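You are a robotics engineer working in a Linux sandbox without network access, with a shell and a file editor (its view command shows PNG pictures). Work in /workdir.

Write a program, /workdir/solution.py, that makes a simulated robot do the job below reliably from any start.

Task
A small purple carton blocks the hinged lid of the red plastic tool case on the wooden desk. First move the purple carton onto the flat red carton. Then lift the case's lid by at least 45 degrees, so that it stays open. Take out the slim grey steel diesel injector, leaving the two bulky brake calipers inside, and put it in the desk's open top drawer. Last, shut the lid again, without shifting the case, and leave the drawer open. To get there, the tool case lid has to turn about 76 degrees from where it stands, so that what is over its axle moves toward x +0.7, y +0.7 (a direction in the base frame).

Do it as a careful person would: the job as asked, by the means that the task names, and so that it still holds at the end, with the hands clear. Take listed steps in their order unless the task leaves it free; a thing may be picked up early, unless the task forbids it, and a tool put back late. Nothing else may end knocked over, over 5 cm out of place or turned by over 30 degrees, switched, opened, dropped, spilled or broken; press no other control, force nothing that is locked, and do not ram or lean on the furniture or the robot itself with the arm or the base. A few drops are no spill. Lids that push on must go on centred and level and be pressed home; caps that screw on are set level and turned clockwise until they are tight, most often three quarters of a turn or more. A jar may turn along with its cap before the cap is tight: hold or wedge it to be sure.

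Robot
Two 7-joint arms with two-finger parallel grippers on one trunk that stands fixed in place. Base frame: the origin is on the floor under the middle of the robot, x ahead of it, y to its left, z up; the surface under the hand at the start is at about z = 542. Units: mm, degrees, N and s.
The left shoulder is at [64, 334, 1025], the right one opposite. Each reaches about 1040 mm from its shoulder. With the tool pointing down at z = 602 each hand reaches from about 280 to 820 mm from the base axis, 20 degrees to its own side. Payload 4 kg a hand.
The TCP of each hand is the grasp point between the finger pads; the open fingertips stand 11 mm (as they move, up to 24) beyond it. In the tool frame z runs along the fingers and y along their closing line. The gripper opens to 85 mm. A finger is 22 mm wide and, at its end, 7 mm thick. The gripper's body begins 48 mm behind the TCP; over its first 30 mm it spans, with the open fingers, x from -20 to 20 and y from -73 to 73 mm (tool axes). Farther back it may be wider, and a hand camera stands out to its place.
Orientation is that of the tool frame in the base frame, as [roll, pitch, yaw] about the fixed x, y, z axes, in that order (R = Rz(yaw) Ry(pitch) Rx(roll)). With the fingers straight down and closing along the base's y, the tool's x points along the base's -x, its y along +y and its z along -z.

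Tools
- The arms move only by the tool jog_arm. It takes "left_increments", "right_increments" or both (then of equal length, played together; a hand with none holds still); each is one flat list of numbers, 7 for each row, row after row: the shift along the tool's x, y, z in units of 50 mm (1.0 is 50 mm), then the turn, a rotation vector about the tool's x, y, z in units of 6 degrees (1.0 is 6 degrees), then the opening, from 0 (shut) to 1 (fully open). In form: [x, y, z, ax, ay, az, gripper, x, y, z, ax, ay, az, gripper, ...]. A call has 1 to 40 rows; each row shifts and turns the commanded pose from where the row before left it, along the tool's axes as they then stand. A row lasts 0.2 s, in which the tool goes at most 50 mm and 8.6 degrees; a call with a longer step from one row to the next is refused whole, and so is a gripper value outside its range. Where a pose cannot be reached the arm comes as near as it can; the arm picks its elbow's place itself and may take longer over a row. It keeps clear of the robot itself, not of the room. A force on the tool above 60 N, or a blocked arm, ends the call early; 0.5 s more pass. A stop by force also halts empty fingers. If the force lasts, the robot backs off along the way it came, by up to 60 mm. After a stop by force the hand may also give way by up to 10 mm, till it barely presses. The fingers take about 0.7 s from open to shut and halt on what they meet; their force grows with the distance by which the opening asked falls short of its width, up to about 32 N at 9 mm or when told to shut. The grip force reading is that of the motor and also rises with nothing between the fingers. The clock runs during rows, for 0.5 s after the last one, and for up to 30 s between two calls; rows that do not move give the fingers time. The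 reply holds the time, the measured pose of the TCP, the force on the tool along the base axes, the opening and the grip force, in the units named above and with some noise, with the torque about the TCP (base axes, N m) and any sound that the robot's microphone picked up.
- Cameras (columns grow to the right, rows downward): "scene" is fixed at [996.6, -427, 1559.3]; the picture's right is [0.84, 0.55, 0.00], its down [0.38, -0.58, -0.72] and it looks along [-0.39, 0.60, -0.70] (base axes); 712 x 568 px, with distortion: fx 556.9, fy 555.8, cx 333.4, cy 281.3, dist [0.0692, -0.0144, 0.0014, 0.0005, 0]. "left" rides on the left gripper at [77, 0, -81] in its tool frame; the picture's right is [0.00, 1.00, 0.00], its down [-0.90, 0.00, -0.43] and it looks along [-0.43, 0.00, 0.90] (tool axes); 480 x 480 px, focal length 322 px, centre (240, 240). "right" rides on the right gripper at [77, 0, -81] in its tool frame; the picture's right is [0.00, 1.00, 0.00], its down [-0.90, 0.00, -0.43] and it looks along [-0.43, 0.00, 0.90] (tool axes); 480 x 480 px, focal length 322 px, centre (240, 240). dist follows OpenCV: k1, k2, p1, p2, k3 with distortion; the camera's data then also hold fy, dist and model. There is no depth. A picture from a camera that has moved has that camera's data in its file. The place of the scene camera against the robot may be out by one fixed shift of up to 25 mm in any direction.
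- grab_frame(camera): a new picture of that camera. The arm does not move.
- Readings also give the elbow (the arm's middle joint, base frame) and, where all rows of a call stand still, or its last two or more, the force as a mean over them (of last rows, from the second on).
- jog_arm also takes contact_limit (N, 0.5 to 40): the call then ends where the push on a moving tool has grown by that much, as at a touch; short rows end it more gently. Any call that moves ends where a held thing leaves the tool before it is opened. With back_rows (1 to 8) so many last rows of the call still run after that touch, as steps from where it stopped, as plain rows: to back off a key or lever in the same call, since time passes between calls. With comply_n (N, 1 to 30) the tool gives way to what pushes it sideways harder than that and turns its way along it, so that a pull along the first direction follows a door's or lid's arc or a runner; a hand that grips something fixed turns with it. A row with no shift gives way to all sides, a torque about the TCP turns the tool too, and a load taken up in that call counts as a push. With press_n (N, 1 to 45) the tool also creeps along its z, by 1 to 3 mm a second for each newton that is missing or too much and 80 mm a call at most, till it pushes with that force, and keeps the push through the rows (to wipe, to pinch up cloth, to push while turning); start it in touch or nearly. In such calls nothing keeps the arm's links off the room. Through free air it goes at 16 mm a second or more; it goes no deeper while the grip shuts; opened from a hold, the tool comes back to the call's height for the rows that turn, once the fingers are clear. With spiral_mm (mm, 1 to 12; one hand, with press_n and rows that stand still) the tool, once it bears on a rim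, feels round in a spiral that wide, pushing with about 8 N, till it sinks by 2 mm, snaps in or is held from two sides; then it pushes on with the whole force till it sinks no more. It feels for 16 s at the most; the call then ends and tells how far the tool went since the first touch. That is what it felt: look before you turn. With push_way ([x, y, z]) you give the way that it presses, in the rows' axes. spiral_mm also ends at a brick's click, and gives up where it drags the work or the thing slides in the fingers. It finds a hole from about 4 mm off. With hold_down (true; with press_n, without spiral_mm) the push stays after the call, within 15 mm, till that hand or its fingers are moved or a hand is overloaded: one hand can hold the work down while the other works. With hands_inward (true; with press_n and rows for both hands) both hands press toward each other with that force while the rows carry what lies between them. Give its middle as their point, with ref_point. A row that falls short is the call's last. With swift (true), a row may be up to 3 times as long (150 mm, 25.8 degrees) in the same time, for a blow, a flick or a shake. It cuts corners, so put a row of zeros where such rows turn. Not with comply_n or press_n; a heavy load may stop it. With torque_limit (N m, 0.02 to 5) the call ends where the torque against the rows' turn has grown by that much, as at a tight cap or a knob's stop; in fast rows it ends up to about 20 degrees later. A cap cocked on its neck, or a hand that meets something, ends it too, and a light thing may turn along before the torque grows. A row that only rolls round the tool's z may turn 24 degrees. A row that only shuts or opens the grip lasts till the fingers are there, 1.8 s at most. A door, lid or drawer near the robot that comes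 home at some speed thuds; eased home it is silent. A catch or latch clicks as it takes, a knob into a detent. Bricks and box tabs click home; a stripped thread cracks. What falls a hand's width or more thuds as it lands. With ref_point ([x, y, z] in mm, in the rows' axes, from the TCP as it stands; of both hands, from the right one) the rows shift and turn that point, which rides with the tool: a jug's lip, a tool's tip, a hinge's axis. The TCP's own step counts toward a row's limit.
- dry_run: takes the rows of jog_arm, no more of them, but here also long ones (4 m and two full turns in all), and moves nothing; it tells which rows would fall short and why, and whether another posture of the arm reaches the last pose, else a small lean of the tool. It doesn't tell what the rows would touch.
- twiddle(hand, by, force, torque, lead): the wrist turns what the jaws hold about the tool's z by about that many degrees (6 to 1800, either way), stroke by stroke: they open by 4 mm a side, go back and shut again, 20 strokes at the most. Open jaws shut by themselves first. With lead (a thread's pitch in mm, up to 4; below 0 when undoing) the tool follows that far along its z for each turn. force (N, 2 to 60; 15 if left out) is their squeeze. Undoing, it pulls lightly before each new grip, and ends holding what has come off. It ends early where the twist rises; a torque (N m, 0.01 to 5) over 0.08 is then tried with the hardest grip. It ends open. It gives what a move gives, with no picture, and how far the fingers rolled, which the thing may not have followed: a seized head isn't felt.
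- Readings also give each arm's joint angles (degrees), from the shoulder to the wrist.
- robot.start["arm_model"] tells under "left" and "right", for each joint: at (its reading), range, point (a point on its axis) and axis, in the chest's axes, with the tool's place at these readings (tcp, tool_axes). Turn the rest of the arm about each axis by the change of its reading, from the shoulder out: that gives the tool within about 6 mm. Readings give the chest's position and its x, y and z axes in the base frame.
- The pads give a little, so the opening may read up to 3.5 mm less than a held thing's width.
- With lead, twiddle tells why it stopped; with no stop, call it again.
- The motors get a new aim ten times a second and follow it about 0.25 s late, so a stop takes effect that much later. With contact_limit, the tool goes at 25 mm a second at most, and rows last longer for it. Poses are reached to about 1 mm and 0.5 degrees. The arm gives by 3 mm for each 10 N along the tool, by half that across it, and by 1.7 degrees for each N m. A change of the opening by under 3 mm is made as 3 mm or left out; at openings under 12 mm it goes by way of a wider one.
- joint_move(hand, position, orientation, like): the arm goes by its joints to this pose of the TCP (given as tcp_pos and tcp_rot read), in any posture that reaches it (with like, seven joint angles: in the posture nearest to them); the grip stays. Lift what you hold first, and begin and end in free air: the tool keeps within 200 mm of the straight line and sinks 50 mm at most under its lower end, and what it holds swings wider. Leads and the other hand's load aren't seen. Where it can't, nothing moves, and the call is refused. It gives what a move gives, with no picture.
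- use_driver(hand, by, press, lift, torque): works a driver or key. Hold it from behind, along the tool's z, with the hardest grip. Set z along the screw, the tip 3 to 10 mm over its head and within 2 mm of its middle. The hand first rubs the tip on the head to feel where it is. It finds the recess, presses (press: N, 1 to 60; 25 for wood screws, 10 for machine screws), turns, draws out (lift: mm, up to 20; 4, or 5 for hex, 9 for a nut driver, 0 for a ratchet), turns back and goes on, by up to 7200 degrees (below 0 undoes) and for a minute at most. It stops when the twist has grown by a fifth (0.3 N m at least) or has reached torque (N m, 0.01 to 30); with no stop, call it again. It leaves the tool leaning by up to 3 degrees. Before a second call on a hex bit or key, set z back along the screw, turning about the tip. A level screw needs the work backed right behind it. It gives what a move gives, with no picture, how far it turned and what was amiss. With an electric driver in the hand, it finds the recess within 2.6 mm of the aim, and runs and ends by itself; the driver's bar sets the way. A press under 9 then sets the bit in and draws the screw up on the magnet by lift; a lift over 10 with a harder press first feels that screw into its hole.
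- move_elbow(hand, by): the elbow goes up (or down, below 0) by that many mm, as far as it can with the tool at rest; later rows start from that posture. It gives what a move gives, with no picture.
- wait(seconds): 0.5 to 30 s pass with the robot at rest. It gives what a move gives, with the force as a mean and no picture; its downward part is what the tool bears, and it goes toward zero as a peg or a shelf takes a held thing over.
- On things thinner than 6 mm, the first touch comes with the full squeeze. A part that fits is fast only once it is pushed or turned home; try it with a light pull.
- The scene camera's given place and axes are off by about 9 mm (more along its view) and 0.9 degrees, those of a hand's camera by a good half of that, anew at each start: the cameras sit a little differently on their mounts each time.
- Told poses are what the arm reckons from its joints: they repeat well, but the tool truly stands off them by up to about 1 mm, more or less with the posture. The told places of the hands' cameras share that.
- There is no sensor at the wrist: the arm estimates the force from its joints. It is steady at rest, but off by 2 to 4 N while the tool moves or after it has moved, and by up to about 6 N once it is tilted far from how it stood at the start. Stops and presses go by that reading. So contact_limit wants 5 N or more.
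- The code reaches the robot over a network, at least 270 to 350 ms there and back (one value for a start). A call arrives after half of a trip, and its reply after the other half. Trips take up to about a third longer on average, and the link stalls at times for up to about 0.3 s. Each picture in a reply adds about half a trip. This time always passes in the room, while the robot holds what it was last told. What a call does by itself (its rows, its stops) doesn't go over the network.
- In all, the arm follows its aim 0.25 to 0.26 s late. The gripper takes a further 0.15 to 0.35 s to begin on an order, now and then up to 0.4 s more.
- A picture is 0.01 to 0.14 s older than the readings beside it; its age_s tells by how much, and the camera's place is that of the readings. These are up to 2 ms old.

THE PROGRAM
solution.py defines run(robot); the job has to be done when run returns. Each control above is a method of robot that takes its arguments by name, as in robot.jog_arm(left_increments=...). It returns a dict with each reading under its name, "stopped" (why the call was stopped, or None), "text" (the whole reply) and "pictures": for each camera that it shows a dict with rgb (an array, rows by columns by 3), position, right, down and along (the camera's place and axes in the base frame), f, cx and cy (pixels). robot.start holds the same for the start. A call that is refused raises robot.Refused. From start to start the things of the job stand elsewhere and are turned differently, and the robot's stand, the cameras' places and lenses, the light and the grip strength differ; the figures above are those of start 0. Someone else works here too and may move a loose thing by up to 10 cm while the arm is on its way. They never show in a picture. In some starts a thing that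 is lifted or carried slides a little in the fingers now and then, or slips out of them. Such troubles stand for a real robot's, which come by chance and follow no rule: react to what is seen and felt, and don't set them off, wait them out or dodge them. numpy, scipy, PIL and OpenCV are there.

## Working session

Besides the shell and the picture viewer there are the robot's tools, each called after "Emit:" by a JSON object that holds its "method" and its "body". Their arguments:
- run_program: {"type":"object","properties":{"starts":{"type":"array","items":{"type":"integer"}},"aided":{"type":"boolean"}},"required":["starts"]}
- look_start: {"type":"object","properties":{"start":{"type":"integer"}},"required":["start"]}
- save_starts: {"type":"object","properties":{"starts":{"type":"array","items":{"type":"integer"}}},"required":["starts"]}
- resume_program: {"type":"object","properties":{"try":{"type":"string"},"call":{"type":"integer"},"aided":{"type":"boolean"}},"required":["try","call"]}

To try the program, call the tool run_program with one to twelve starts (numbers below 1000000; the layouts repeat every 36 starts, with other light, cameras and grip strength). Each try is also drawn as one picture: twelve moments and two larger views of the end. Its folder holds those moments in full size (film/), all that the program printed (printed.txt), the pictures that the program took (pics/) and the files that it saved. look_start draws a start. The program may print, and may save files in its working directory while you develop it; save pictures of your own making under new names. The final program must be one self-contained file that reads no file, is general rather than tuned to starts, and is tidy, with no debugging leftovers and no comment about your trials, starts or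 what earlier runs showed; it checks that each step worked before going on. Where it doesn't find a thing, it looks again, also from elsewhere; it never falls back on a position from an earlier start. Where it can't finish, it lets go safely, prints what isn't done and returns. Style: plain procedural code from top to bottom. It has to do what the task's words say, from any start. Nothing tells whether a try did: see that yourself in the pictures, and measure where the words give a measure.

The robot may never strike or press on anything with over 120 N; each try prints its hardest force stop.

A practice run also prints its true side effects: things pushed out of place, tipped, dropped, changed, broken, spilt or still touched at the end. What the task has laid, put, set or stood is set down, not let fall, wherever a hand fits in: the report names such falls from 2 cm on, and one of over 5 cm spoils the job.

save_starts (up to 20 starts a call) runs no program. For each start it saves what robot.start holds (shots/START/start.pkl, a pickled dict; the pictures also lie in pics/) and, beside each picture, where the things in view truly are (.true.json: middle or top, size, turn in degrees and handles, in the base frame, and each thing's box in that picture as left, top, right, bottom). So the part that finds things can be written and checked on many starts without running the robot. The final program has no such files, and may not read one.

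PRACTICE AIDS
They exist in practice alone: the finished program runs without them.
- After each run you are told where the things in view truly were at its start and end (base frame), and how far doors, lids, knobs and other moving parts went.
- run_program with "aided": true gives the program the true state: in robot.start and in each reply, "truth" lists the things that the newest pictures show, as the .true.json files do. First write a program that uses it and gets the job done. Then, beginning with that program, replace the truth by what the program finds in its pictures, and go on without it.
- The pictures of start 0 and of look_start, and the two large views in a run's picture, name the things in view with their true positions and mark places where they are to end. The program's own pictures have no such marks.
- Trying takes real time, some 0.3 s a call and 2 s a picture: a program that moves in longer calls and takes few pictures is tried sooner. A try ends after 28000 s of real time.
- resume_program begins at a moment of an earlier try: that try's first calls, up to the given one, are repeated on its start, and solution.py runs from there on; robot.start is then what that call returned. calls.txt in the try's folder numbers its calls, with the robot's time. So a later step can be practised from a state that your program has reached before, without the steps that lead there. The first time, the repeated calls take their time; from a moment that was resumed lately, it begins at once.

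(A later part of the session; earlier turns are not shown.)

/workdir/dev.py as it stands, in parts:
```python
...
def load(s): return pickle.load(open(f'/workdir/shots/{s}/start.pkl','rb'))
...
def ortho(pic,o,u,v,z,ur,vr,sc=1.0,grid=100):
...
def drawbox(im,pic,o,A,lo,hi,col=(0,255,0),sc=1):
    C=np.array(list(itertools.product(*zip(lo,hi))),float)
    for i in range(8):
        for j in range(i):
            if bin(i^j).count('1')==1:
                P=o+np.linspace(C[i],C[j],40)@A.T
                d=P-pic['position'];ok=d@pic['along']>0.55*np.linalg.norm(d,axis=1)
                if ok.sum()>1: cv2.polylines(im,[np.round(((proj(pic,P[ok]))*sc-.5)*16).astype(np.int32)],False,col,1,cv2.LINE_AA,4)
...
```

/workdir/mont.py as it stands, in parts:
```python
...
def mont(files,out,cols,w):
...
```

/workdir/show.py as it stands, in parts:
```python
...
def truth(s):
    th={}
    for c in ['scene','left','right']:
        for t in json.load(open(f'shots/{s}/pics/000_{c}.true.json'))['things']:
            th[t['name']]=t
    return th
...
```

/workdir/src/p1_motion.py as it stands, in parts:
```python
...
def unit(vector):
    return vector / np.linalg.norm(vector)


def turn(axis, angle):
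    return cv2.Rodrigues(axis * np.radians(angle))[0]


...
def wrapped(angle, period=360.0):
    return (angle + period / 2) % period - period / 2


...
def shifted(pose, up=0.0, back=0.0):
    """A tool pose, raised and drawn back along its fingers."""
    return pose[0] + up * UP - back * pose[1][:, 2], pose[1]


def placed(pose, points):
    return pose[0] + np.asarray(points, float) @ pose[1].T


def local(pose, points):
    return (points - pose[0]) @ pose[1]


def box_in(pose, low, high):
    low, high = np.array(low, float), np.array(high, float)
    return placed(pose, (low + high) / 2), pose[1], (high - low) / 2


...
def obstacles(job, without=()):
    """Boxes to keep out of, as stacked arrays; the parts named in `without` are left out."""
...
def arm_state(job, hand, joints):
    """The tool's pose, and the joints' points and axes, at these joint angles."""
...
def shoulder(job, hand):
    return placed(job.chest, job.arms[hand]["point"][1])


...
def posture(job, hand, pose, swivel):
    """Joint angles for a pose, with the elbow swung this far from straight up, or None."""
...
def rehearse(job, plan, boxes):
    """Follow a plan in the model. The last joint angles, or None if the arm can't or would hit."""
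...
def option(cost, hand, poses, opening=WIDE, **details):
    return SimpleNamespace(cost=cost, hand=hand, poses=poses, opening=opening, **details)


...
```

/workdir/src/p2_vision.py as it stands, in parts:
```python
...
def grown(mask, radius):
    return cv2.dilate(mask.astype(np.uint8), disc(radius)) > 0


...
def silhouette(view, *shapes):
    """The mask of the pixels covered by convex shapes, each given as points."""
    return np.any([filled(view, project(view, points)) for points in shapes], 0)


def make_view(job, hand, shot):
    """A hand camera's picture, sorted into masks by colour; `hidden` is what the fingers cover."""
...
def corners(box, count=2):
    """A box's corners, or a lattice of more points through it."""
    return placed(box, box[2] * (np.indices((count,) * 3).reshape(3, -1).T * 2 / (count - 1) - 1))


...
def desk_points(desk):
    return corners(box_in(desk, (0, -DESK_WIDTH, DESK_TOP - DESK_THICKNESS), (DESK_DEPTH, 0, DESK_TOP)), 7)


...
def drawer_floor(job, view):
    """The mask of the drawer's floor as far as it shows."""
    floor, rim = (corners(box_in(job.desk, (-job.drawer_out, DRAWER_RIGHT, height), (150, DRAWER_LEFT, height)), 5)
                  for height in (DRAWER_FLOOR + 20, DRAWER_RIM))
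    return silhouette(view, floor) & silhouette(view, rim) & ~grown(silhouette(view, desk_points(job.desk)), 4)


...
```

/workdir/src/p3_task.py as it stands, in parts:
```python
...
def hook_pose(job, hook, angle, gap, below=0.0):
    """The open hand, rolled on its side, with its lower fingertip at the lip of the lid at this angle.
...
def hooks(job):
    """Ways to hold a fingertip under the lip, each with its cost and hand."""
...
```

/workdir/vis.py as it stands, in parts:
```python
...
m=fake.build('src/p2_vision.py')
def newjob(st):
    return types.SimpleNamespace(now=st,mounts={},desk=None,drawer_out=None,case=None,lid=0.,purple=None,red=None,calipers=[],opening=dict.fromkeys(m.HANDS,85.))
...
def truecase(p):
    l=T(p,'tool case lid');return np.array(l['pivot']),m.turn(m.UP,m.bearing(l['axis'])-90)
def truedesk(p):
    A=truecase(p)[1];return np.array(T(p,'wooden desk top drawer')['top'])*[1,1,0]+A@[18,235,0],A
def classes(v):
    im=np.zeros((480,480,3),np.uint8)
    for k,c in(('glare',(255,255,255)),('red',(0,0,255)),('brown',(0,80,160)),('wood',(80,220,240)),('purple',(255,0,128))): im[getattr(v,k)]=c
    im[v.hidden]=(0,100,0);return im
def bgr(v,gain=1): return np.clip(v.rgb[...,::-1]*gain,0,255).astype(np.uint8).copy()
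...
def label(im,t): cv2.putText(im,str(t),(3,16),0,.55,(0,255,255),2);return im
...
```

View /workdir/runs/016_start79/film.png

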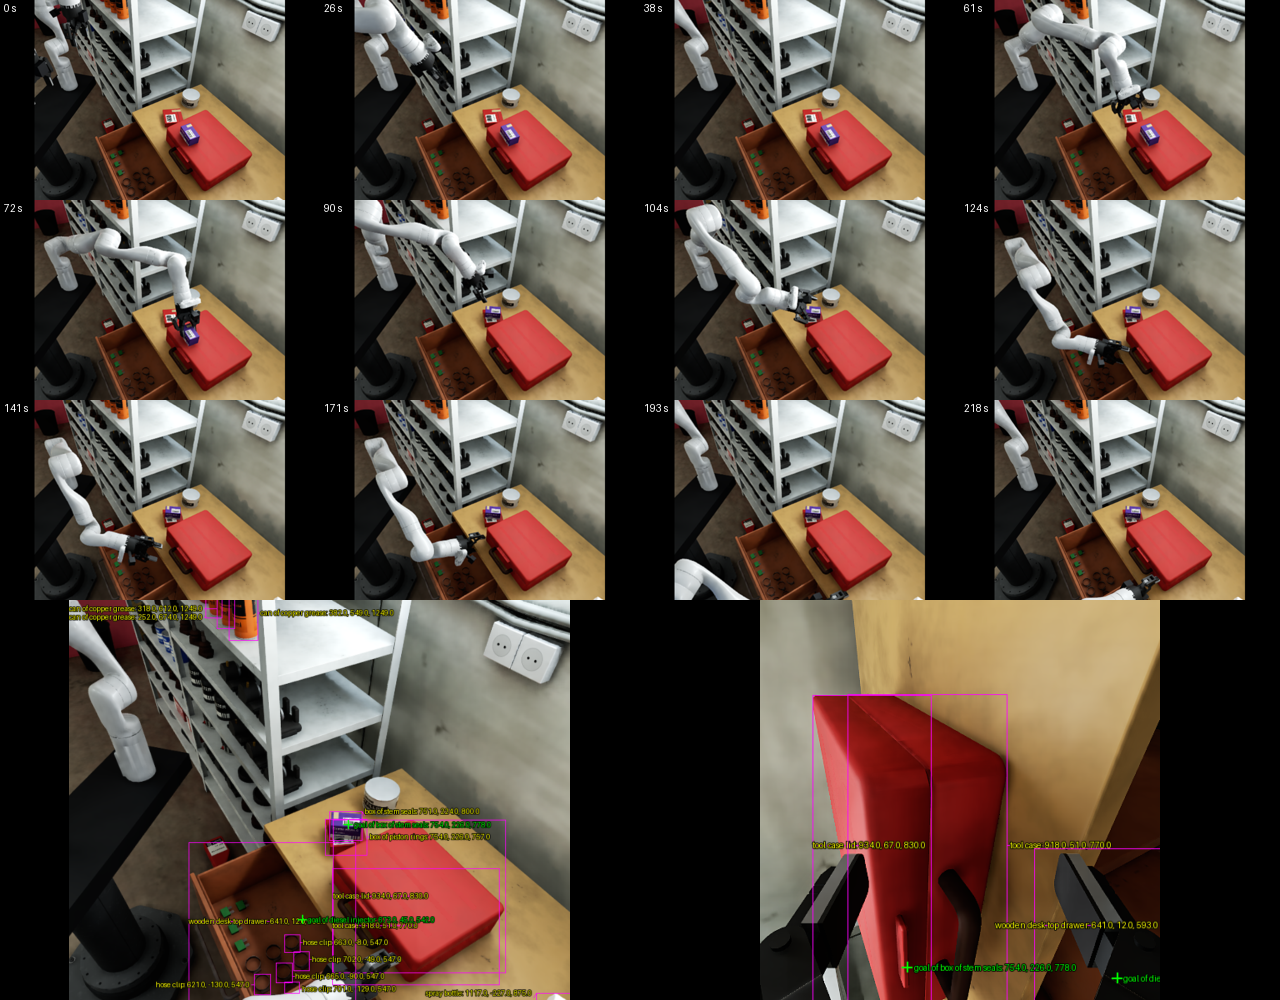

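```bash
cd /workdir && export OMP_NUM_THREADS=1 && cat >> vis.py <<'E'
def truejob(n):
    st=load(n);th=truth(n);p={'truth':list(th.values())}
    job=newjob(st);job.chest=(np.array(st["chest position"]), np.array(st["chest axes"]).T);job.resting=set()
    job.arms={hand: {key: np.array(value) for key, value in st["arm_model"][hand].items()} for hand in m.HANDS}
    job.case=truecase(p);job.desk=truedesk(p);job.drawer_out=222.;job.mounts={h:np.zeros(6) for h in m.HANDS}
    r=th['box of piston rings'];job.red=(np.array(r['centre']),m.turn(m.UP,r['yaw']),m.RED_SIZE/2)
    r=th['box of stem seals'];job.purple0=(np.array(r['centre']),m.turn(m.UP,r['yaw']),m.PURPLE_SIZE/2)
    job.purple=(job.red[0]+[0,0,42.5],*job.purple0[1:])
    return job
E
cat > t2.py <<'E'
from vis import *
from itertools import product
def cap(job,h,q):
    pose,P,A=m.arm_state(job,h,np.array(q))
    S,E,W,Tc=P[1],P[3],P[5],pose[0]
    L=lambda a,b,d:a+m.unit(b-a)*d
    ms=[(1,1.1636,L(S,E,99)),(2,1.1636,L(S,E,328)),(3,.93,L(E,W,75)),(4,.678,L(E,W,272)),(5,.678,L(W,Tc,45)),(6,.5,L(W,Tc,136)),(6,1.1,L(W,Tc,215))]
    g=sum(A[1]@np.cross(c-P[1],[0,0,-9.81*k]) for i,k,c in ms)/1000
    return (39.5-1.15*abs(g))/abs(A[1]@np.cross(Tc-P[1],[0,0,1e-3]))
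for n in range(36):
    job=truejob(n);boxes=m.obstacles(job,('lid',));C=[]
    lip=m.placed(job.case,(-256,0,22));d=[round(np.linalg.norm((lip-m.shoulder(job,h))[:2])) for h in m.HANDS]
    for cost,hand,hook in m.hooks(job):
        outside = m.hook_pose(job, hook, 0, 22.0, hook.clear)
        poses = [m.shifted(outside, 50, 20), outside, m.hook_pose(job, hook, 0, 5, hook.clear)]
        poses += [m.hook_pose(job, hook, a, 5) for a in np.linspace(0, 76, 6)]
        if max(np.linalg.norm(m.shifted(p,back=309.5)[0]-m.shoulder(job,hand)) for p in poses)>731: continue
        for sw in(0,30,-30,60,-60,90,-90):
            q=m.posture(job,hand,poses[3],sw)
            if q is not None: C.append((cap(job,hand,q),sw,cost,hand,hook,poses))
    C.sort(key=lambda c:-c[0]);out=[]
    for lim in (0,30,60,90):
        for c,sw,cost,hand,hook,poses in C:
            if abs(sw)!=lim: continue
            pl=m.option(0,hand,poses);pl.first=m.posture(job,hand,poses[0],sw)
            if pl.first is not None and m.rehearse(job,pl,boxes) is not None:
                out.append('%4.1f %s %3d %s %s'%(c,hand[0],sw,hook.tilts[0],round(hook.leans[0])));break
    print(n,d,' | '.join(out),flush=True)
E
timeout 570 python3 t2.py
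```

```text
0 [770, 782] 15.0 l   0 45 -50 | 19.7 l  30 62 -50 | 27.5 l  60 62 -50 | 33.7 l  90 62 -50
1 [770, 783] 15.2 l   0 62 -50 | 19.7 l  30 62 -50 | 27.6 l  60 62 -50 | 33.9 l  90 62 -50
2 [610, 1048] 29.5 r   0 62 3 | 45.0 r -30 62 -50 | 74.7 r -60 62 -50 | 98.8 r -90 55 -50
3 [758, 845] 15.9 r   0 62 -35 | 20.8 r -30 62 -50 | 29.6 r -60 62 -50 | 34.4 r -90 55 -50
4 [627, 1059] 27.6 r   0 62 3 | 41.1 r -30 62 -50 | 66.5 r -60 62 -50 | 86.0 r -90 55 -50
5 [812, 797] 13.0 l   0 62 -35 | 17.9 l  30 62 -50 | 24.6 l  60 62 -50 | 29.8 l  90 62 -50
6 [558, 1076] 37.5 r   0 62 3 | 62.0 r  30 62 8 | 95.0 r -60 45 -50 | 126.5 r  90 62 10
7 [839, 864] 10.1 l   0 62 -50 | 12.6 l  30 62 -50 | 17.1 l  60 62 -50 | 20.4 l  90 62 -50
8 [711, 1137] 19.9 r   0 62 -20 | 27.0 r -30 62 -50 | 40.2 r -60 62 -50 | 47.9 r -90 55 -50
9 [742, 769] 16.8 r   0 62 -20 | 21.8 r -30 62 -35 | 30.6 r -60 62 -35 | 36.7 r -90 62 -35
10 [508, 993] 46.6 r   0 62 -50 | 81.3 r  30 62 10 | 158.3 r -60 55 -50 | 286.9 r -90 55 -50
11 [823, 808] 12.7 l   0 62 -35 | 17.4 l  30 62 -50 | 23.9 l  60 62 -50 | 28.9 l  90 62 -50
12 [713, 743] 19.2 r   0 62 -20 | 25.6 r  30 62 10 | 38.4 r -60 62 -50 | 48.6 r -90 62 -50
13 [707, 808] 19.8 r   0 62 -35 | 27.1 r -30 62 -50 | 40.3 r -60 62 -50 | 48.4 r -90 55 -50
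14 [754, 780] 15.9 r   0 62 -20 | 20.6 r -30 62 -35 | 28.8 r -60 62 -35 | 35.4 l  90 62 -50
15 [842, 811] 12.2 l   0 62 -35 | 16.2 l  30 55 -50 | 22.4 l  60 62 -50 | 27.0 l  90 62 -50
16 [751, 836] 16.3 r   0 62 -35 | 21.3 r -30 62 -50 | 30.6 r -60 62 -50 | 35.5 r -90 55 -50
17 [685, 762] 21.6 r   0 62 -35 | 30.2 r -30 62 -50 | 45.7 r -60 62 -50 | 55.6 r -90 55 -50
18 [748, 819] 16.4 r   0 62 -20 | 21.5 r -30 62 -50 | 30.8 r -60 62 -50 | 35.8 r -90 55 -50
19 [788, 830] 13.5 r   0 62 -20 | 17.1 r -30 62 -35 | 23.2 r -60 62 -35 | 27.4 r -90 62 -35
20 [638, 1162] 26.5 r   0 62 -50 | 39.2 r  30 62 3 | 56.6 r -60 55 -50 | 66.3 r  90 62 3
21 [816, 795] 12.9 l   0 62 -35 | 17.8 l  30 62 -50 | 24.3 l  60 62 -50 | 29.5 l  90 62 -50
22 [842, 867]  9.8 l   0 62 -50 | 12.2 l  30 62 -50 | 16.4 l  60 62 -50 | 19.6 l  90 62 -50
23 [846, 809] 12.0 l   0 55 -35 | 16.0 l  30 55 -50 | 22.2 l  60 62 -50 | 26.7 l  90 62 -50
24 [805, 799] 13.1 l   0 62 -35 | 18.2 l  30 62 -50 | 25.0 l  60 62 -50 | 30.5 l  90 62 -50
25 [714, 765] 19.1 r   0 62 -20 | 25.7 r -30 62 -50 | 37.6 r -60 62 -50 | 49.0 r -90 62 -50
26 [773, 826] 14.6 r   0 62 -20 | 18.6 r -30 62 -35 | 25.5 r -60 62 -35 | 27.9 r -90 55 -35
27 [759, 852] 15.7 r   0 62 -35 | 20.5 r -30 62 -50 | 29.3 r -60 62 -50 | 33.9 r -90 55 -50
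28 [943, 865]  8.6 l   0 45 -35 | 11.7 l  30 62 -35 | 15.8 l  60 62 -35 | 18.6 l  90 62 -50
29 [849, 816] 12.0 l   0 62 -35 | 16.3 l  30 62 -50 | 22.0 l  60 62 -50 | 26.5 l  90 62 -50
30 [775, 786] 14.9 l   0 45 -50 | 19.5 l  30 62 -50 | 27.2 l  60 62 -50 | 33.3 l  90 62 -50
31 [557, 1021] 36.6 r   0 62 8 | 59.2 r -30 62 -50 | 107.8 r -60 62 -50 | 156.4 r -90 55 -50
32 [761, 858] 15.6 r   0 62 -35 | 20.4 r -30 62 -50 | 29.0 r -60 62 -50 | 33.6 r -90 55 -50
33 [785, 834] 13.7 r   0 62 -20 | 17.3 r -30 62 -35 | 23.6 r -60 62 -35 | 27.9 r -90 62 -35
34 [706, 724] 20.3 l   0 62 -50 | 27.4 l  30 62 -50 | 40.3 r -60 62 -50 | 50.9 l  90 62 -50
35 [801, 862] 12.6 r   0 62 -20 | 15.0 r  30 62 -6 | 18.9 r  60 62 -6 | 20.6 l  90 62 -50
```

```bash
cd /workdir && export OMP_NUM_THREADS=1 && ls runs/014_start79/film | head -30; python3 - <<'E'
from vis import *
ims=[]
for n in (7,0,2,6):
    st=load(n)
    for h in ('right','left'): ims.append(st['pictures'][h]['rgb'][...,::-1].copy())
for r in ('014_start79','014_start78','014_start80','014_start103'):
    ims.append(cv2.resize(cv2.imread(f'runs/{r}/film.png')[600:,760:1160],(480,480)))
mont(ims,'/tmp/m.png',4,360)
E
```

```text
00_0s.png
01_26s.png
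02_56s.png
03_72s.png
04_98s.png
05_118s.png
06_151s.png
07_179s.png
08_226s.png
09_274s.png
10_344s.png
11_400s.png
```

View /tmp/m.png

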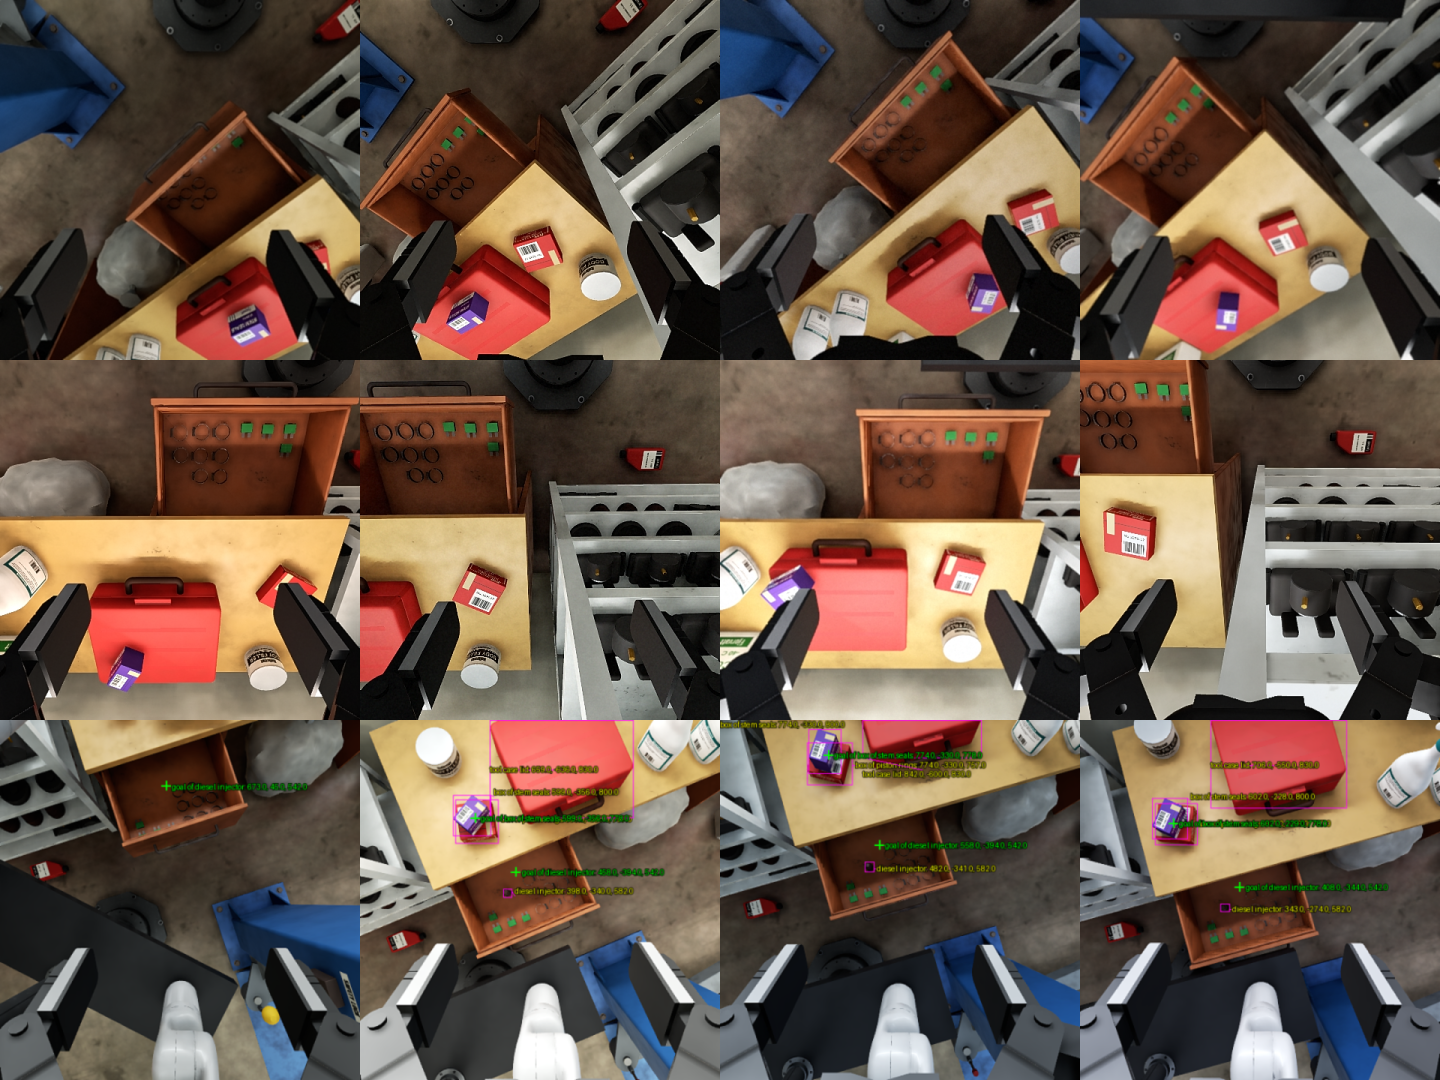

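```bash
cd /workdir && export OMP_NUM_THREADS=1 && python3 - <<'E'
from vis import *
ims=[]
for n in (7,22,13):
    job=truejob(n);st=load(n);p=st['pictures']['right']
    ims.append(ortho(p,job.desk[0],job.desk[1][:,0],job.desk[1][:,1],0,(-1200,-300),(-900,0),900/480))
    im=p['rgb'][...,::-1].copy();drawbox(im,p,*job.desk,(-960,-610,0),(-690,-350,1300));ims.append(im)
mont(ims,'/tmp/m.png',2,480)
for n in range(36):
    job=truejob(n);print(n,m.local(job.desk,m.shoulder(job,'right'))[:2].round(),end='; ')
E
```

```text
0 [-617. -172.]; 1 [-668. -122.]; 2 [-417. -226.]; 3 [-619. -172.]; 4 [-417. -226.]; 5 [-617. -172.]; 6 [-417. -176.]; 7 [-718.  -72.]; 8 [-520. -169.]; 9 [-667. -172.]; 10 [-367. -226.]; 11 [-617. -172.]; 12 [-618. -172.]; 13 [-617. -122.]; 14 [-617. -172.]; 15 [-617. -172.]; 16 [-617. -172.]; 17 [-617. -172.]; 18 [-668. -122.]; 19 [-617. -121.]; 20 [-465. -126.]; 21 [-617. -172.]; 22 [-718.  -72.]; 23 [-617. -172.]; 24 [-617. -172.]; 25 [-667. -172.]; 26 [-618. -121.]; 27 [-617. -172.]; 28 [-716. -172.]; 29 [-667. -172.]; 30 [-617. -172.]; 31 [-364. -226.]; 32 [-618. -172.]; 33 [-617. -121.]; 34 [-617. -172.]; 35 [-668. -171.]; 
```

View /tmp/m.png

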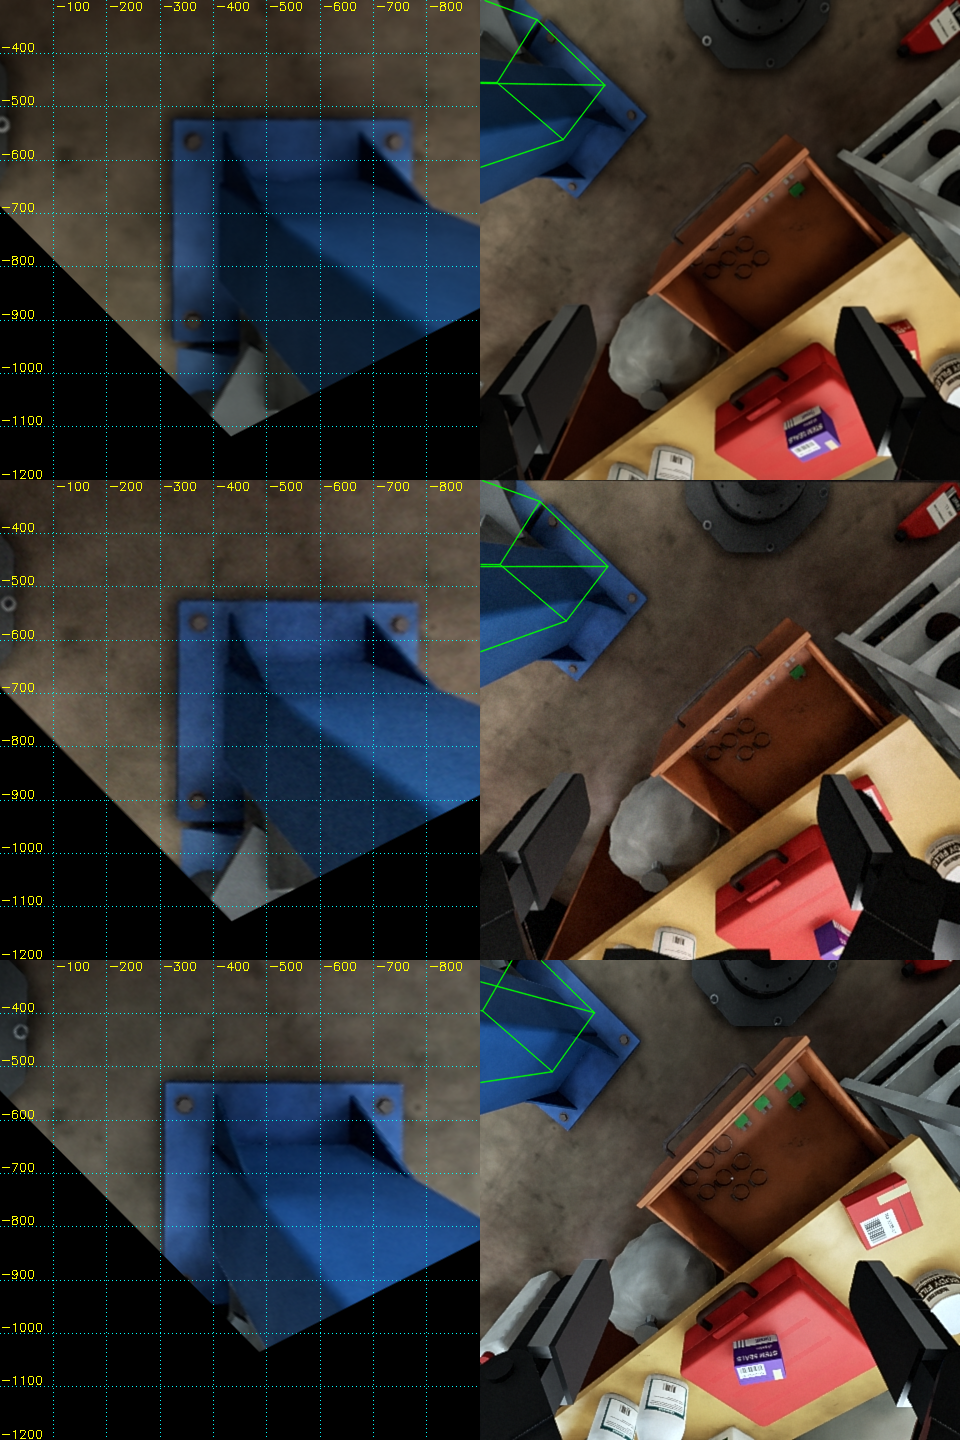

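Emit:
{"method": "save_starts", "body": {"starts": [108,109,110,111,112,113,114,115,116,117,118,119,120,121,122,123,124,125,126,127]}}

```text
shots/108: start.pkl, pics/000_scene.true.json, pics/000_right.true.json, pics/000_left.true.json
shots/109: start.pkl, pics/000_scene.true.json, pics/000_right.true.json, pics/000_left.true.json
shots/110: start.pkl, pics/000_scene.true.json, pics/000_right.true.json, pics/000_left.true.json
shots/111: start.pkl, pics/000_scene.true.json, pics/000_right.true.json, pics/000_left.true.json
shots/112: start.pkl, pics/000_scene.true.json, pics/000_right.true.json, pics/000_left.true.json
shots/113: start.pkl, pics/000_scene.true.json, pics/000_right.true.json, pics/000_left.true.json
shots/114: start.pkl, pics/000_scene.true.json, pics/000_right.true.json, pics/000_left.true.json
shots/115: start.pkl, pics/000_scene.true.json, pics/000_right.true.json, pics/000_left.true.json
shots/116: start.pkl, pics/000_scene.true.json, pics/000_right.true.json, pics/000_left.true.json
shots/117: start.pkl, pics/000_scene.true.json, pics/000_right.true.json, pics/000_left.true.json
shots/118: start.pkl, pics/000_scene.true.json, pics/000_right.true.json, pics/000_left.true.json
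shots/119: start.pkl, pics/000_scene.true.json, pics/000_right.true.json, pics/000_left.true.json
shots/120: start.pkl, pics/000_scene.true.json, pics/000_right.true.json, pics/000_left.true.json
shots/121: start.pkl, pics/000_scene.true.json, pics/000_right.true.json, pics/000_left.true.json
shots/122: start.pkl, pics/000_scene.true.json, pics/000_right.true.json, pics/000_left.true.json
shots/123: start.pkl, pics/000_scene.true.json, pics/000_right.true.json, pics/000_left.true.json
shots/124: start.pkl, pics/000_scene.true.json, pics/000_right.true.json, pics/000_left.true.json
shots/125: start.pkl, pics/000_scene.true.json, pics/000_right.true.json, pics/000_left.true.json
shots/126: start.pkl, pics/000_scene.true.json, pics/000_right.true.json, pics/000_left.true.json
shots/127: start.pkl, pics/000_scene.true.json, pics/000_right.true.json, pics/000_left.true.json
```

Emit:
{"method": "save_starts", "body": {"starts": [128,129,130,131,132,133,134,135,136,137,138,139,140,141,142,143,144,145,146,147]}}

```text
shots/128: start.pkl, pics/000_scene.true.json, pics/000_right.true.json, pics/000_left.true.json
shots/129: start.pkl, pics/000_scene.true.json, pics/000_right.true.json, pics/000_left.true.json
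shots/130: start.pkl, pics/000_scene.true.json, pics/000_right.true.json, pics/000_left.true.json
shots/131: start.pkl, pics/000_scene.true.json, pics/000_right.true.json, pics/000_left.true.json
shots/132: start.pkl, pics/000_scene.true.json, pics/000_right.true.json, pics/000_left.true.json
shots/133: start.pkl, pics/000_scene.true.json, pics/000_right.true.json, pics/000_left.true.json
shots/134: start.pkl, pics/000_scene.true.json, pics/000_right.true.json, pics/000_left.true.json
shots/135: start.pkl, pics/000_scene.true.json, pics/000_right.true.json, pics/000_left.true.json
shots/136: start.pkl, pics/000_scene.true.json, pics/000_right.true.json, pics/000_left.true.json
shots/137: start.pkl, pics/000_scene.true.json, pics/000_right.true.json, pics/000_left.true.json
shots/138: start.pkl, pics/000_scene.true.json, pics/000_right.true.json, pics/000_left.true.json
shots/139: start.pkl, pics/000_scene.true.json, pics/000_right.true.json, pics/000_left.true.json
shots/140: start.pkl, pics/000_scene.true.json, pics/000_right.true.json, pics/000_left.true.json
shots/141: start.pkl, pics/000_scene.true.json, pics/000_right.true.json, pics/000_left.true.json
shots/142: start.pkl, pics/000_scene.true.json, pics/000_right.true.json, pics/000_left.true.json
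shots/143: start.pkl, pics/000_scene.true.json, pics/000_right.true.json, pics/000_left.true.json
shots/144: start.pkl, pics/000_scene.true.json, pics/000_right.true.json, pics/000_left.true.json
shots/145: start.pkl, pics/000_scene.true.json, pics/000_right.true.json, pics/000_left.true.json
shots/146: start.pkl, pics/000_scene.true.json, pics/000_right.true.json, pics/000_left.true.json
shots/147: start.pkl, pics/000_scene.true.json, pics/000_right.true.json, pics/000_left.true.json
```

Emit:
{"method": "save_starts", "body": {"starts": [148,149,150,151,152,153,154,155,156,157,158,159,160,161,162,163,164,165,166,81]}}

```text
shots/148: start.pkl, pics/000_scene.true.json, pics/000_right.true.json, pics/000_left.true.json
shots/149: start.pkl, pics/000_scene.true.json, pics/000_right.true.json, pics/000_left.true.json
shots/150: start.pkl, pics/000_scene.true.json, pics/000_right.true.json, pics/000_left.true.json
shots/151: start.pkl, pics/000_scene.true.json, pics/000_right.true.json, pics/000_left.true.json
shots/152: start.pkl, pics/000_scene.true.json, pics/000_right.true.json, pics/000_left.true.json
shots/153: start.pkl, pics/000_scene.true.json, pics/000_right.true.json, pics/000_left.true.json
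shots/154: start.pkl, pics/000_scene.true.json, pics/000_right.true.json, pics/000_left.true.json
shots/155: start.pkl, pics/000_scene.true.json, pics/000_right.true.json, pics/000_left.true.json
shots/156: start.pkl, pics/000_scene.true.json, pics/000_right.true.json, pics/000_left.true.json
shots/157: start.pkl, pics/000_scene.true.json, pics/000_right.true.json, pics/000_left.true.json
shots/158: start.pkl, pics/000_scene.true.json, pics/000_right.true.json, pics/000_left.true.json
shots/159: start.pkl, pics/000_scene.true.json, pics/000_right.true.json, pics/000_left.true.json
shots/160: start.pkl, pics/000_scene.true.json, pics/000_right.true.json, pics/000_left.true.json
shots/161: start.pkl, pics/000_scene.true.json, pics/000_right.true.json, pics/000_left.true.json
shots/162: start.pkl, pics/000_scene.true.json, pics/000_right.true.json, pics/000_left.true.json
shots/163: start.pkl, pics/000_scene.true.json, pics/000_right.true.json, pics/000_left.true.json
shots/164: start.pkl, pics/000_scene.true.json, pics/000_right.true.json, pics/000_left.true.json
shots/165: start.pkl, pics/000_scene.true.json, pics/000_right.true.json, pics/000_left.true.json
shots/166: start.pkl, pics/000_scene.true.json, pics/000_right.true.json, pics/000_left.true.json
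shots/81: start.pkl, pics/000_scene.true.json, pics/000_right.true.json, pics/000_left.true.json
```

```bash
cd /workdir && export OMP_NUM_THREADS=1 && cat > t_light.py <<'E'
from vis import *
import os
R=[]
for n in sorted(map(int,os.listdir('shots'))):
    job=truejob(n);job.mounts={};st=job.now
    for h in m.HANDS:
        v=m.make_view(job,h,st['pictures'][h]);hsv=cv2.cvtColor(v.rgb,cv2.COLOR_RGB2HSV)
        lid=m.silhouette(v,m.corners(m.box_in(job.case,(-230,-130,40),(-20,130,40))))&~m.grown(m.silhouette(v,m.corners(job.purple0)),8)&~m.grown(v.hidden,3)
        w=v.wood&m.silhouette(v,m.desk_points(job.desk))
        dr=m.drawer_floor(job,v)&~v.hidden
        if lid.sum()<200 or dr.sum()<200: continue
        L=hsv[lid];W=hsv[w];D=hsv[dr]
        R.append((n,h,np.median(W[:,2]),np.median(W[:,0]),np.median(W[:,1]),np.median(m.wrapped(L[:,0])),np.percentile(L[:,1],10),np.median(D[:,0]),np.median(D[:,2]),v.rgb.mean(),np.std(st['pictures'][h]['rgb'][w]-v.rgb[w])))
A=np.array([r[2:] for r in R]);names='woodV woodH woodS lidH lidS10 drH drV mean noise'.split()
for k,nm in enumerate(names):
    o=np.argsort(A[:,k]);f=lambda i:'%d%s:%.2f'%(R[i][0],R[i][1][0],A[i,k])
    print(nm,np.percentile(A[:,k],[5,50,95]).round(2),[f(i) for i in o[:5]],[f(i) for i in o[-5:]])
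print([np.round(r[2:],2) for r in R if r[0]==81])
E
python3 t_light.py
```

```text
woodV [180.42 211.62 245.92] ['157l:163.80', '118r:166.94', '121l:167.63', '125l:169.64', '125r:170.92'] ['23l:252.00', '28r:253.58', '11l:253.59', '81r:253.69', '147l:254.10']
woodH [35.88 39.14 44.91] ['153l:34.99', '29l:35.24', '147l:35.48', '161l:35.56', '110l:35.68'] ['131r:45.76', '129r:46.05', '144r:46.16', '121l:48.20', '124r:52.95']
woodS [0.37 0.44 0.51] ['148l:0.33', '11l:0.34', '129l:0.35', '123l:0.35', '15l:0.35'] ['109r:0.52', '133l:0.53', '10r:0.54', '133r:0.54', '166r:0.55']
lidH [-0.98  1.52  3.68] ['142r:-3.09', '14r:-2.46', '157l:-2.27', '149l:-1.98', '14l:-1.52'] ['110l:4.28', '16l:4.41', '147l:5.61', '145r:6.57', '124r:10.86']
lidS10 [0.41 0.56 0.63] ['24l:0.13', '143r:0.19', '81r:0.28', '134r:0.29', '21l:0.30'] ['4l:0.64', '112l:0.65', '29r:0.65', '133l:0.65', '10r:0.66']
drH [16.29 17.65 19.58] ['159l:15.53', '14l:15.59', '11l:15.70', '5l:15.93', '24r:16.19'] ['144r:20.07', '147r:20.27', '121l:20.46', '145r:20.59', '124r:26.00']
drV [ 54.69  73.31 101.78] ['157l:49.40', '25l:51.21', '122r:51.86', '125r:52.50', '163r:52.62'] ['81r:106.58', '6r:113.58', '134l:114.04', '134r:117.50', '124l:123.48']
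mean [ 64.76  83.82 110.18] ['7r:57.59', '1r:58.52', '163r:58.93', '109r:59.51', '166r:59.66'] ['32l:114.31', '81r:115.92', '134r:119.47', '124l:121.60', '6r:122.13']
noise [1.55 3.06 6.13] ['0l:1.27', '160l:1.29', '125l:1.36', '142l:1.37', '146l:1.38'] ['117r:7.43', '26r:7.54', '130r:7.54', '126r:7.70', '81r:8.48']
[array([253.69,  43.33,   0.43,   2.14,   0.28,  16.79, 106.58, 115.92,   8.48], dtype=float32), array([241.31,  41.67,   0.39,  -1.02,   0.45,  16.22,  94.15, 112.16,   3.26], dtype=float32)]
```

```bash
cd /workdir && export OMP_NUM_THREADS=1 && cat > t_x.py <<'E'
from vis import *
ims=[]
for a in sys.argv[1:]:
    job=truejob(int(a[:-1]));h='right' if a[-1]=='r' else 'left'
    v=m.make_view(job,h,job.now['pictures'][h]);ims+=[label(bgr(v),a),classes(v)]
mont(ims,'/tmp/m.png',6,260)
E
python3 t_x.py 124r 145r 147l 24l 143r 134r 157l 121l 142r 118r 148l 81r
```

```text
(no output)
```

View /tmp/m.png

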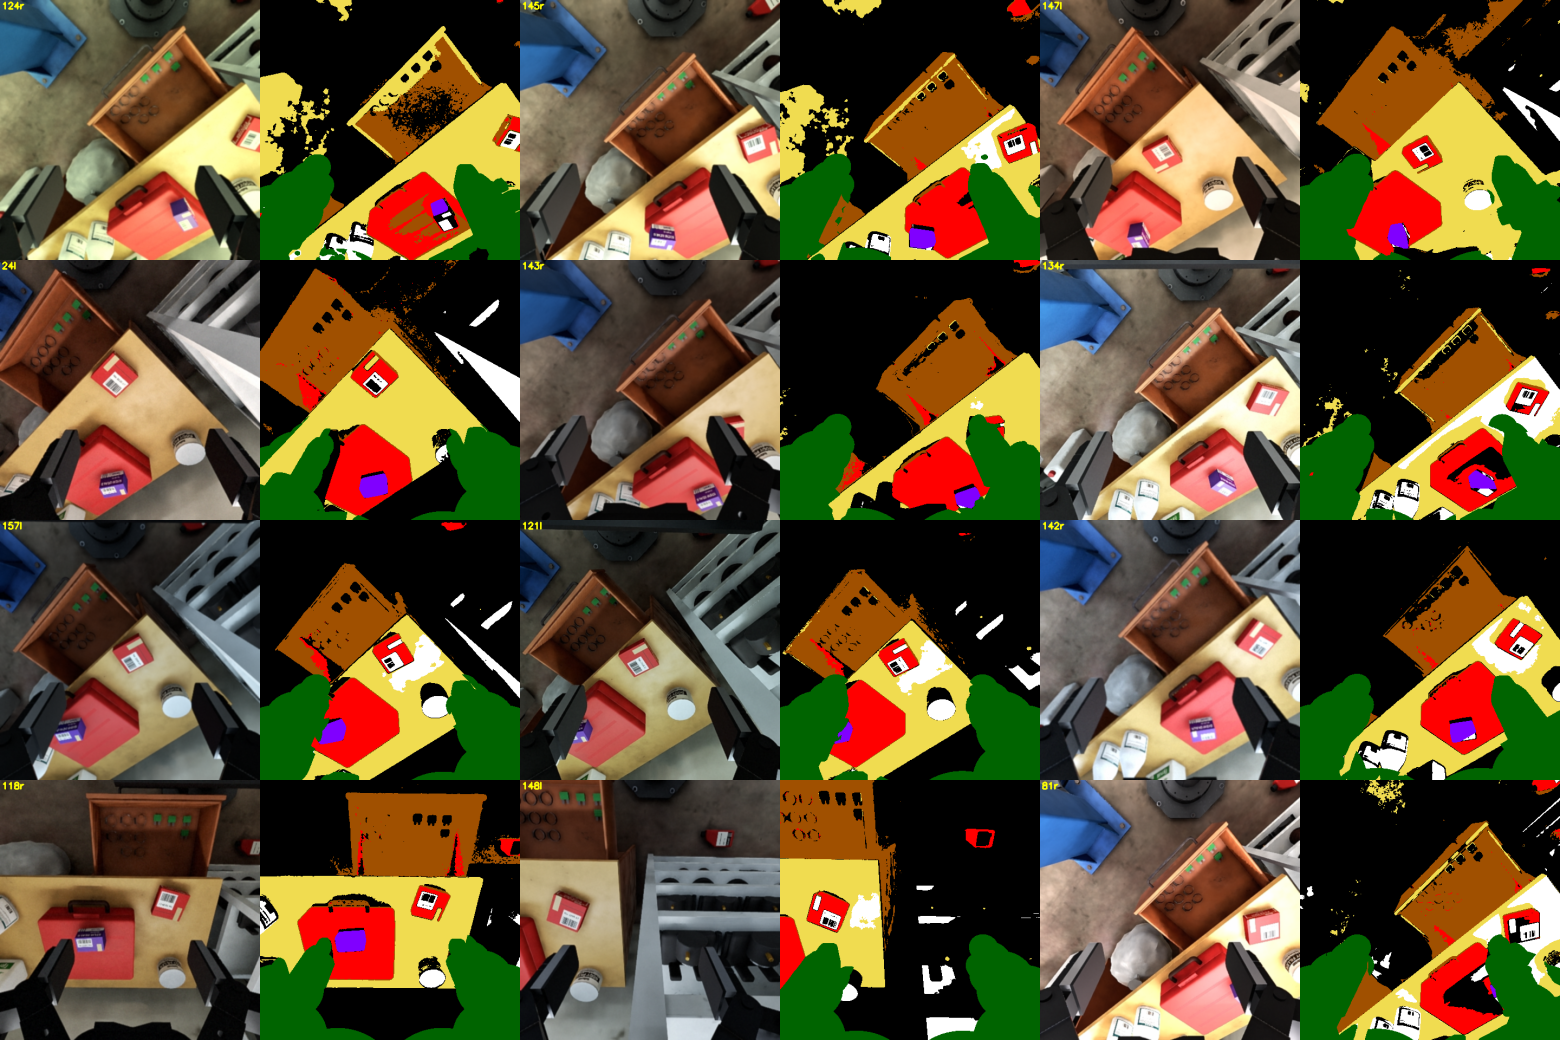

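```bash
cd /workdir && export OMP_NUM_THREADS=1 && cat > t_wb.py <<'E'
from vis import *
import os
R=[];N=[]
def hs(c): return cv2.cvtColor(np.float32(c).reshape(1,1,3),cv2.COLOR_RGB2HSV)[0,0]
for n in sorted(map(int,os.listdir('shots'))):
    job=truejob(n);job.mounts={};st=job.now
    for h in m.HANDS:
        v=m.make_view(job,h,st['pictures'][h]);hsv=cv2.cvtColor(v.rgb,cv2.COLOR_RGB2HSV)
        lid=m.silhouette(v,m.corners(m.box_in(job.case,(-230,-130,40),(-20,130,40))))&~m.grown(m.silhouette(v,m.corners(job.purple0)),8)&~m.grown(v.hidden,3)
        w=v.wood&m.silhouette(v,m.desk_points(job.desk))
        dr=m.drawer_floor(job,v)&~v.hidden
        if lid.sum()<200 or dr.sum()<200: continue
        f=~m.grown(~v.hidden,20)&(hsv[...,2]>25)&(hsv[...,2]<235)&(hsv[...,1]<0.35)
        g=(hsv[...,2]>60)&(hsv[...,2]<240)&(hsv[...,1]<0.3)
        G=[np.ones(3),np.median(v.rgb[f]/v.rgb[f].mean(1,keepdims=True),0),np.median(v.rgb[g]/v.rgb[g].mean(1,keepdims=True),0)]
        R.append([[ (m.wrapped(hs(np.median(v.rgb[k],0)/gg)[0]),hs(np.median(v.rgb[k],0)/gg)[1]) for k in(lid,w,dr)] for gg in G]);N.append((n,h,f.sum(),G[1].round(3)))
R=np.array(R)
for i in range(3):
    print(i)
    for k in range(3): print('  ',np.percentile(R[:,i,k,0],[0,2,50,98,100]).round(1),np.percentile(R[:,i,k,1],[0,2,50,98,100]).round(2))
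print([x for x in N if x[0] in(124,147,145,157)],min(x[2] for x in N),np.percentile([x[3] for x in N],[0,5,50,95,100],axis=0))
E
python3 t_wb.py
```

```text
0
   [-3.3 -1.7  1.5  4.4 10.8] [0.38 0.48 0.63 0.69 0.71]
   [35.  35.3 39.7 46.  50.2] [0.33 0.35 0.45 0.53 0.54]
   [15.5 16.3 18.3 20.7 26.7] [0.61 0.63 0.76 0.87 0.89]
1
   [-2.4 -1.7  0.4  2.   5.4] [0.38 0.45 0.6  0.69 0.72]
   [34.3 35.3 41.2 48.7 52.9] [0.29 0.3  0.42 0.51 0.54]
   [16.  16.8 18.5 20.8 20.9] [0.63 0.64 0.74 0.84 0.87]
2
   [-16.   -8.   -1.1   0.6   1.3] [0.27 0.42 0.6  0.68 0.71]
   [35.2 35.6 40.4 55.1 62.2] [0.18 0.25 0.38 0.48 0.52]
   [15.  16.3 18.1 20.7 21.2] [0.59 0.63 0.73 0.85 0.87]
[(124, 'right', np.int64(11814), array([1.008, 1.1  , 0.876], dtype=float32)), (124, 'left', np.int64(12825), array([0.958, 1.   , 1.042], dtype=float32)), (145, 'right', np.int64(10284), array([1.014, 1.039, 0.941], dtype=float32)), (145, 'left', np.int64(9990), array([0.99 , 1.023, 0.987], dtype=float32)), (147, 'right', np.int64(8707), array([0.985, 1.02 , 0.991], dtype=float32)), (147, 'left', np.int64(8307), array([1.148, 1.004, 0.848], dtype=float32)), (157, 'right', np.int64(5855), array([1.055, 0.959, 1.   ], dtype=float32)), (157, 'left', np.int64(8865), array([0.911, 1.011, 1.078], dtype=float32))] 4875 [[0.91100001 0.95200002 0.84799999]
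 [0.94099998 0.97399998 0.90499997]
 [1.02699995 0.99900001 0.97299999]
 [1.08599997 1.023      1.04999995]
 [1.148      1.10000002 1.08500004]]
```

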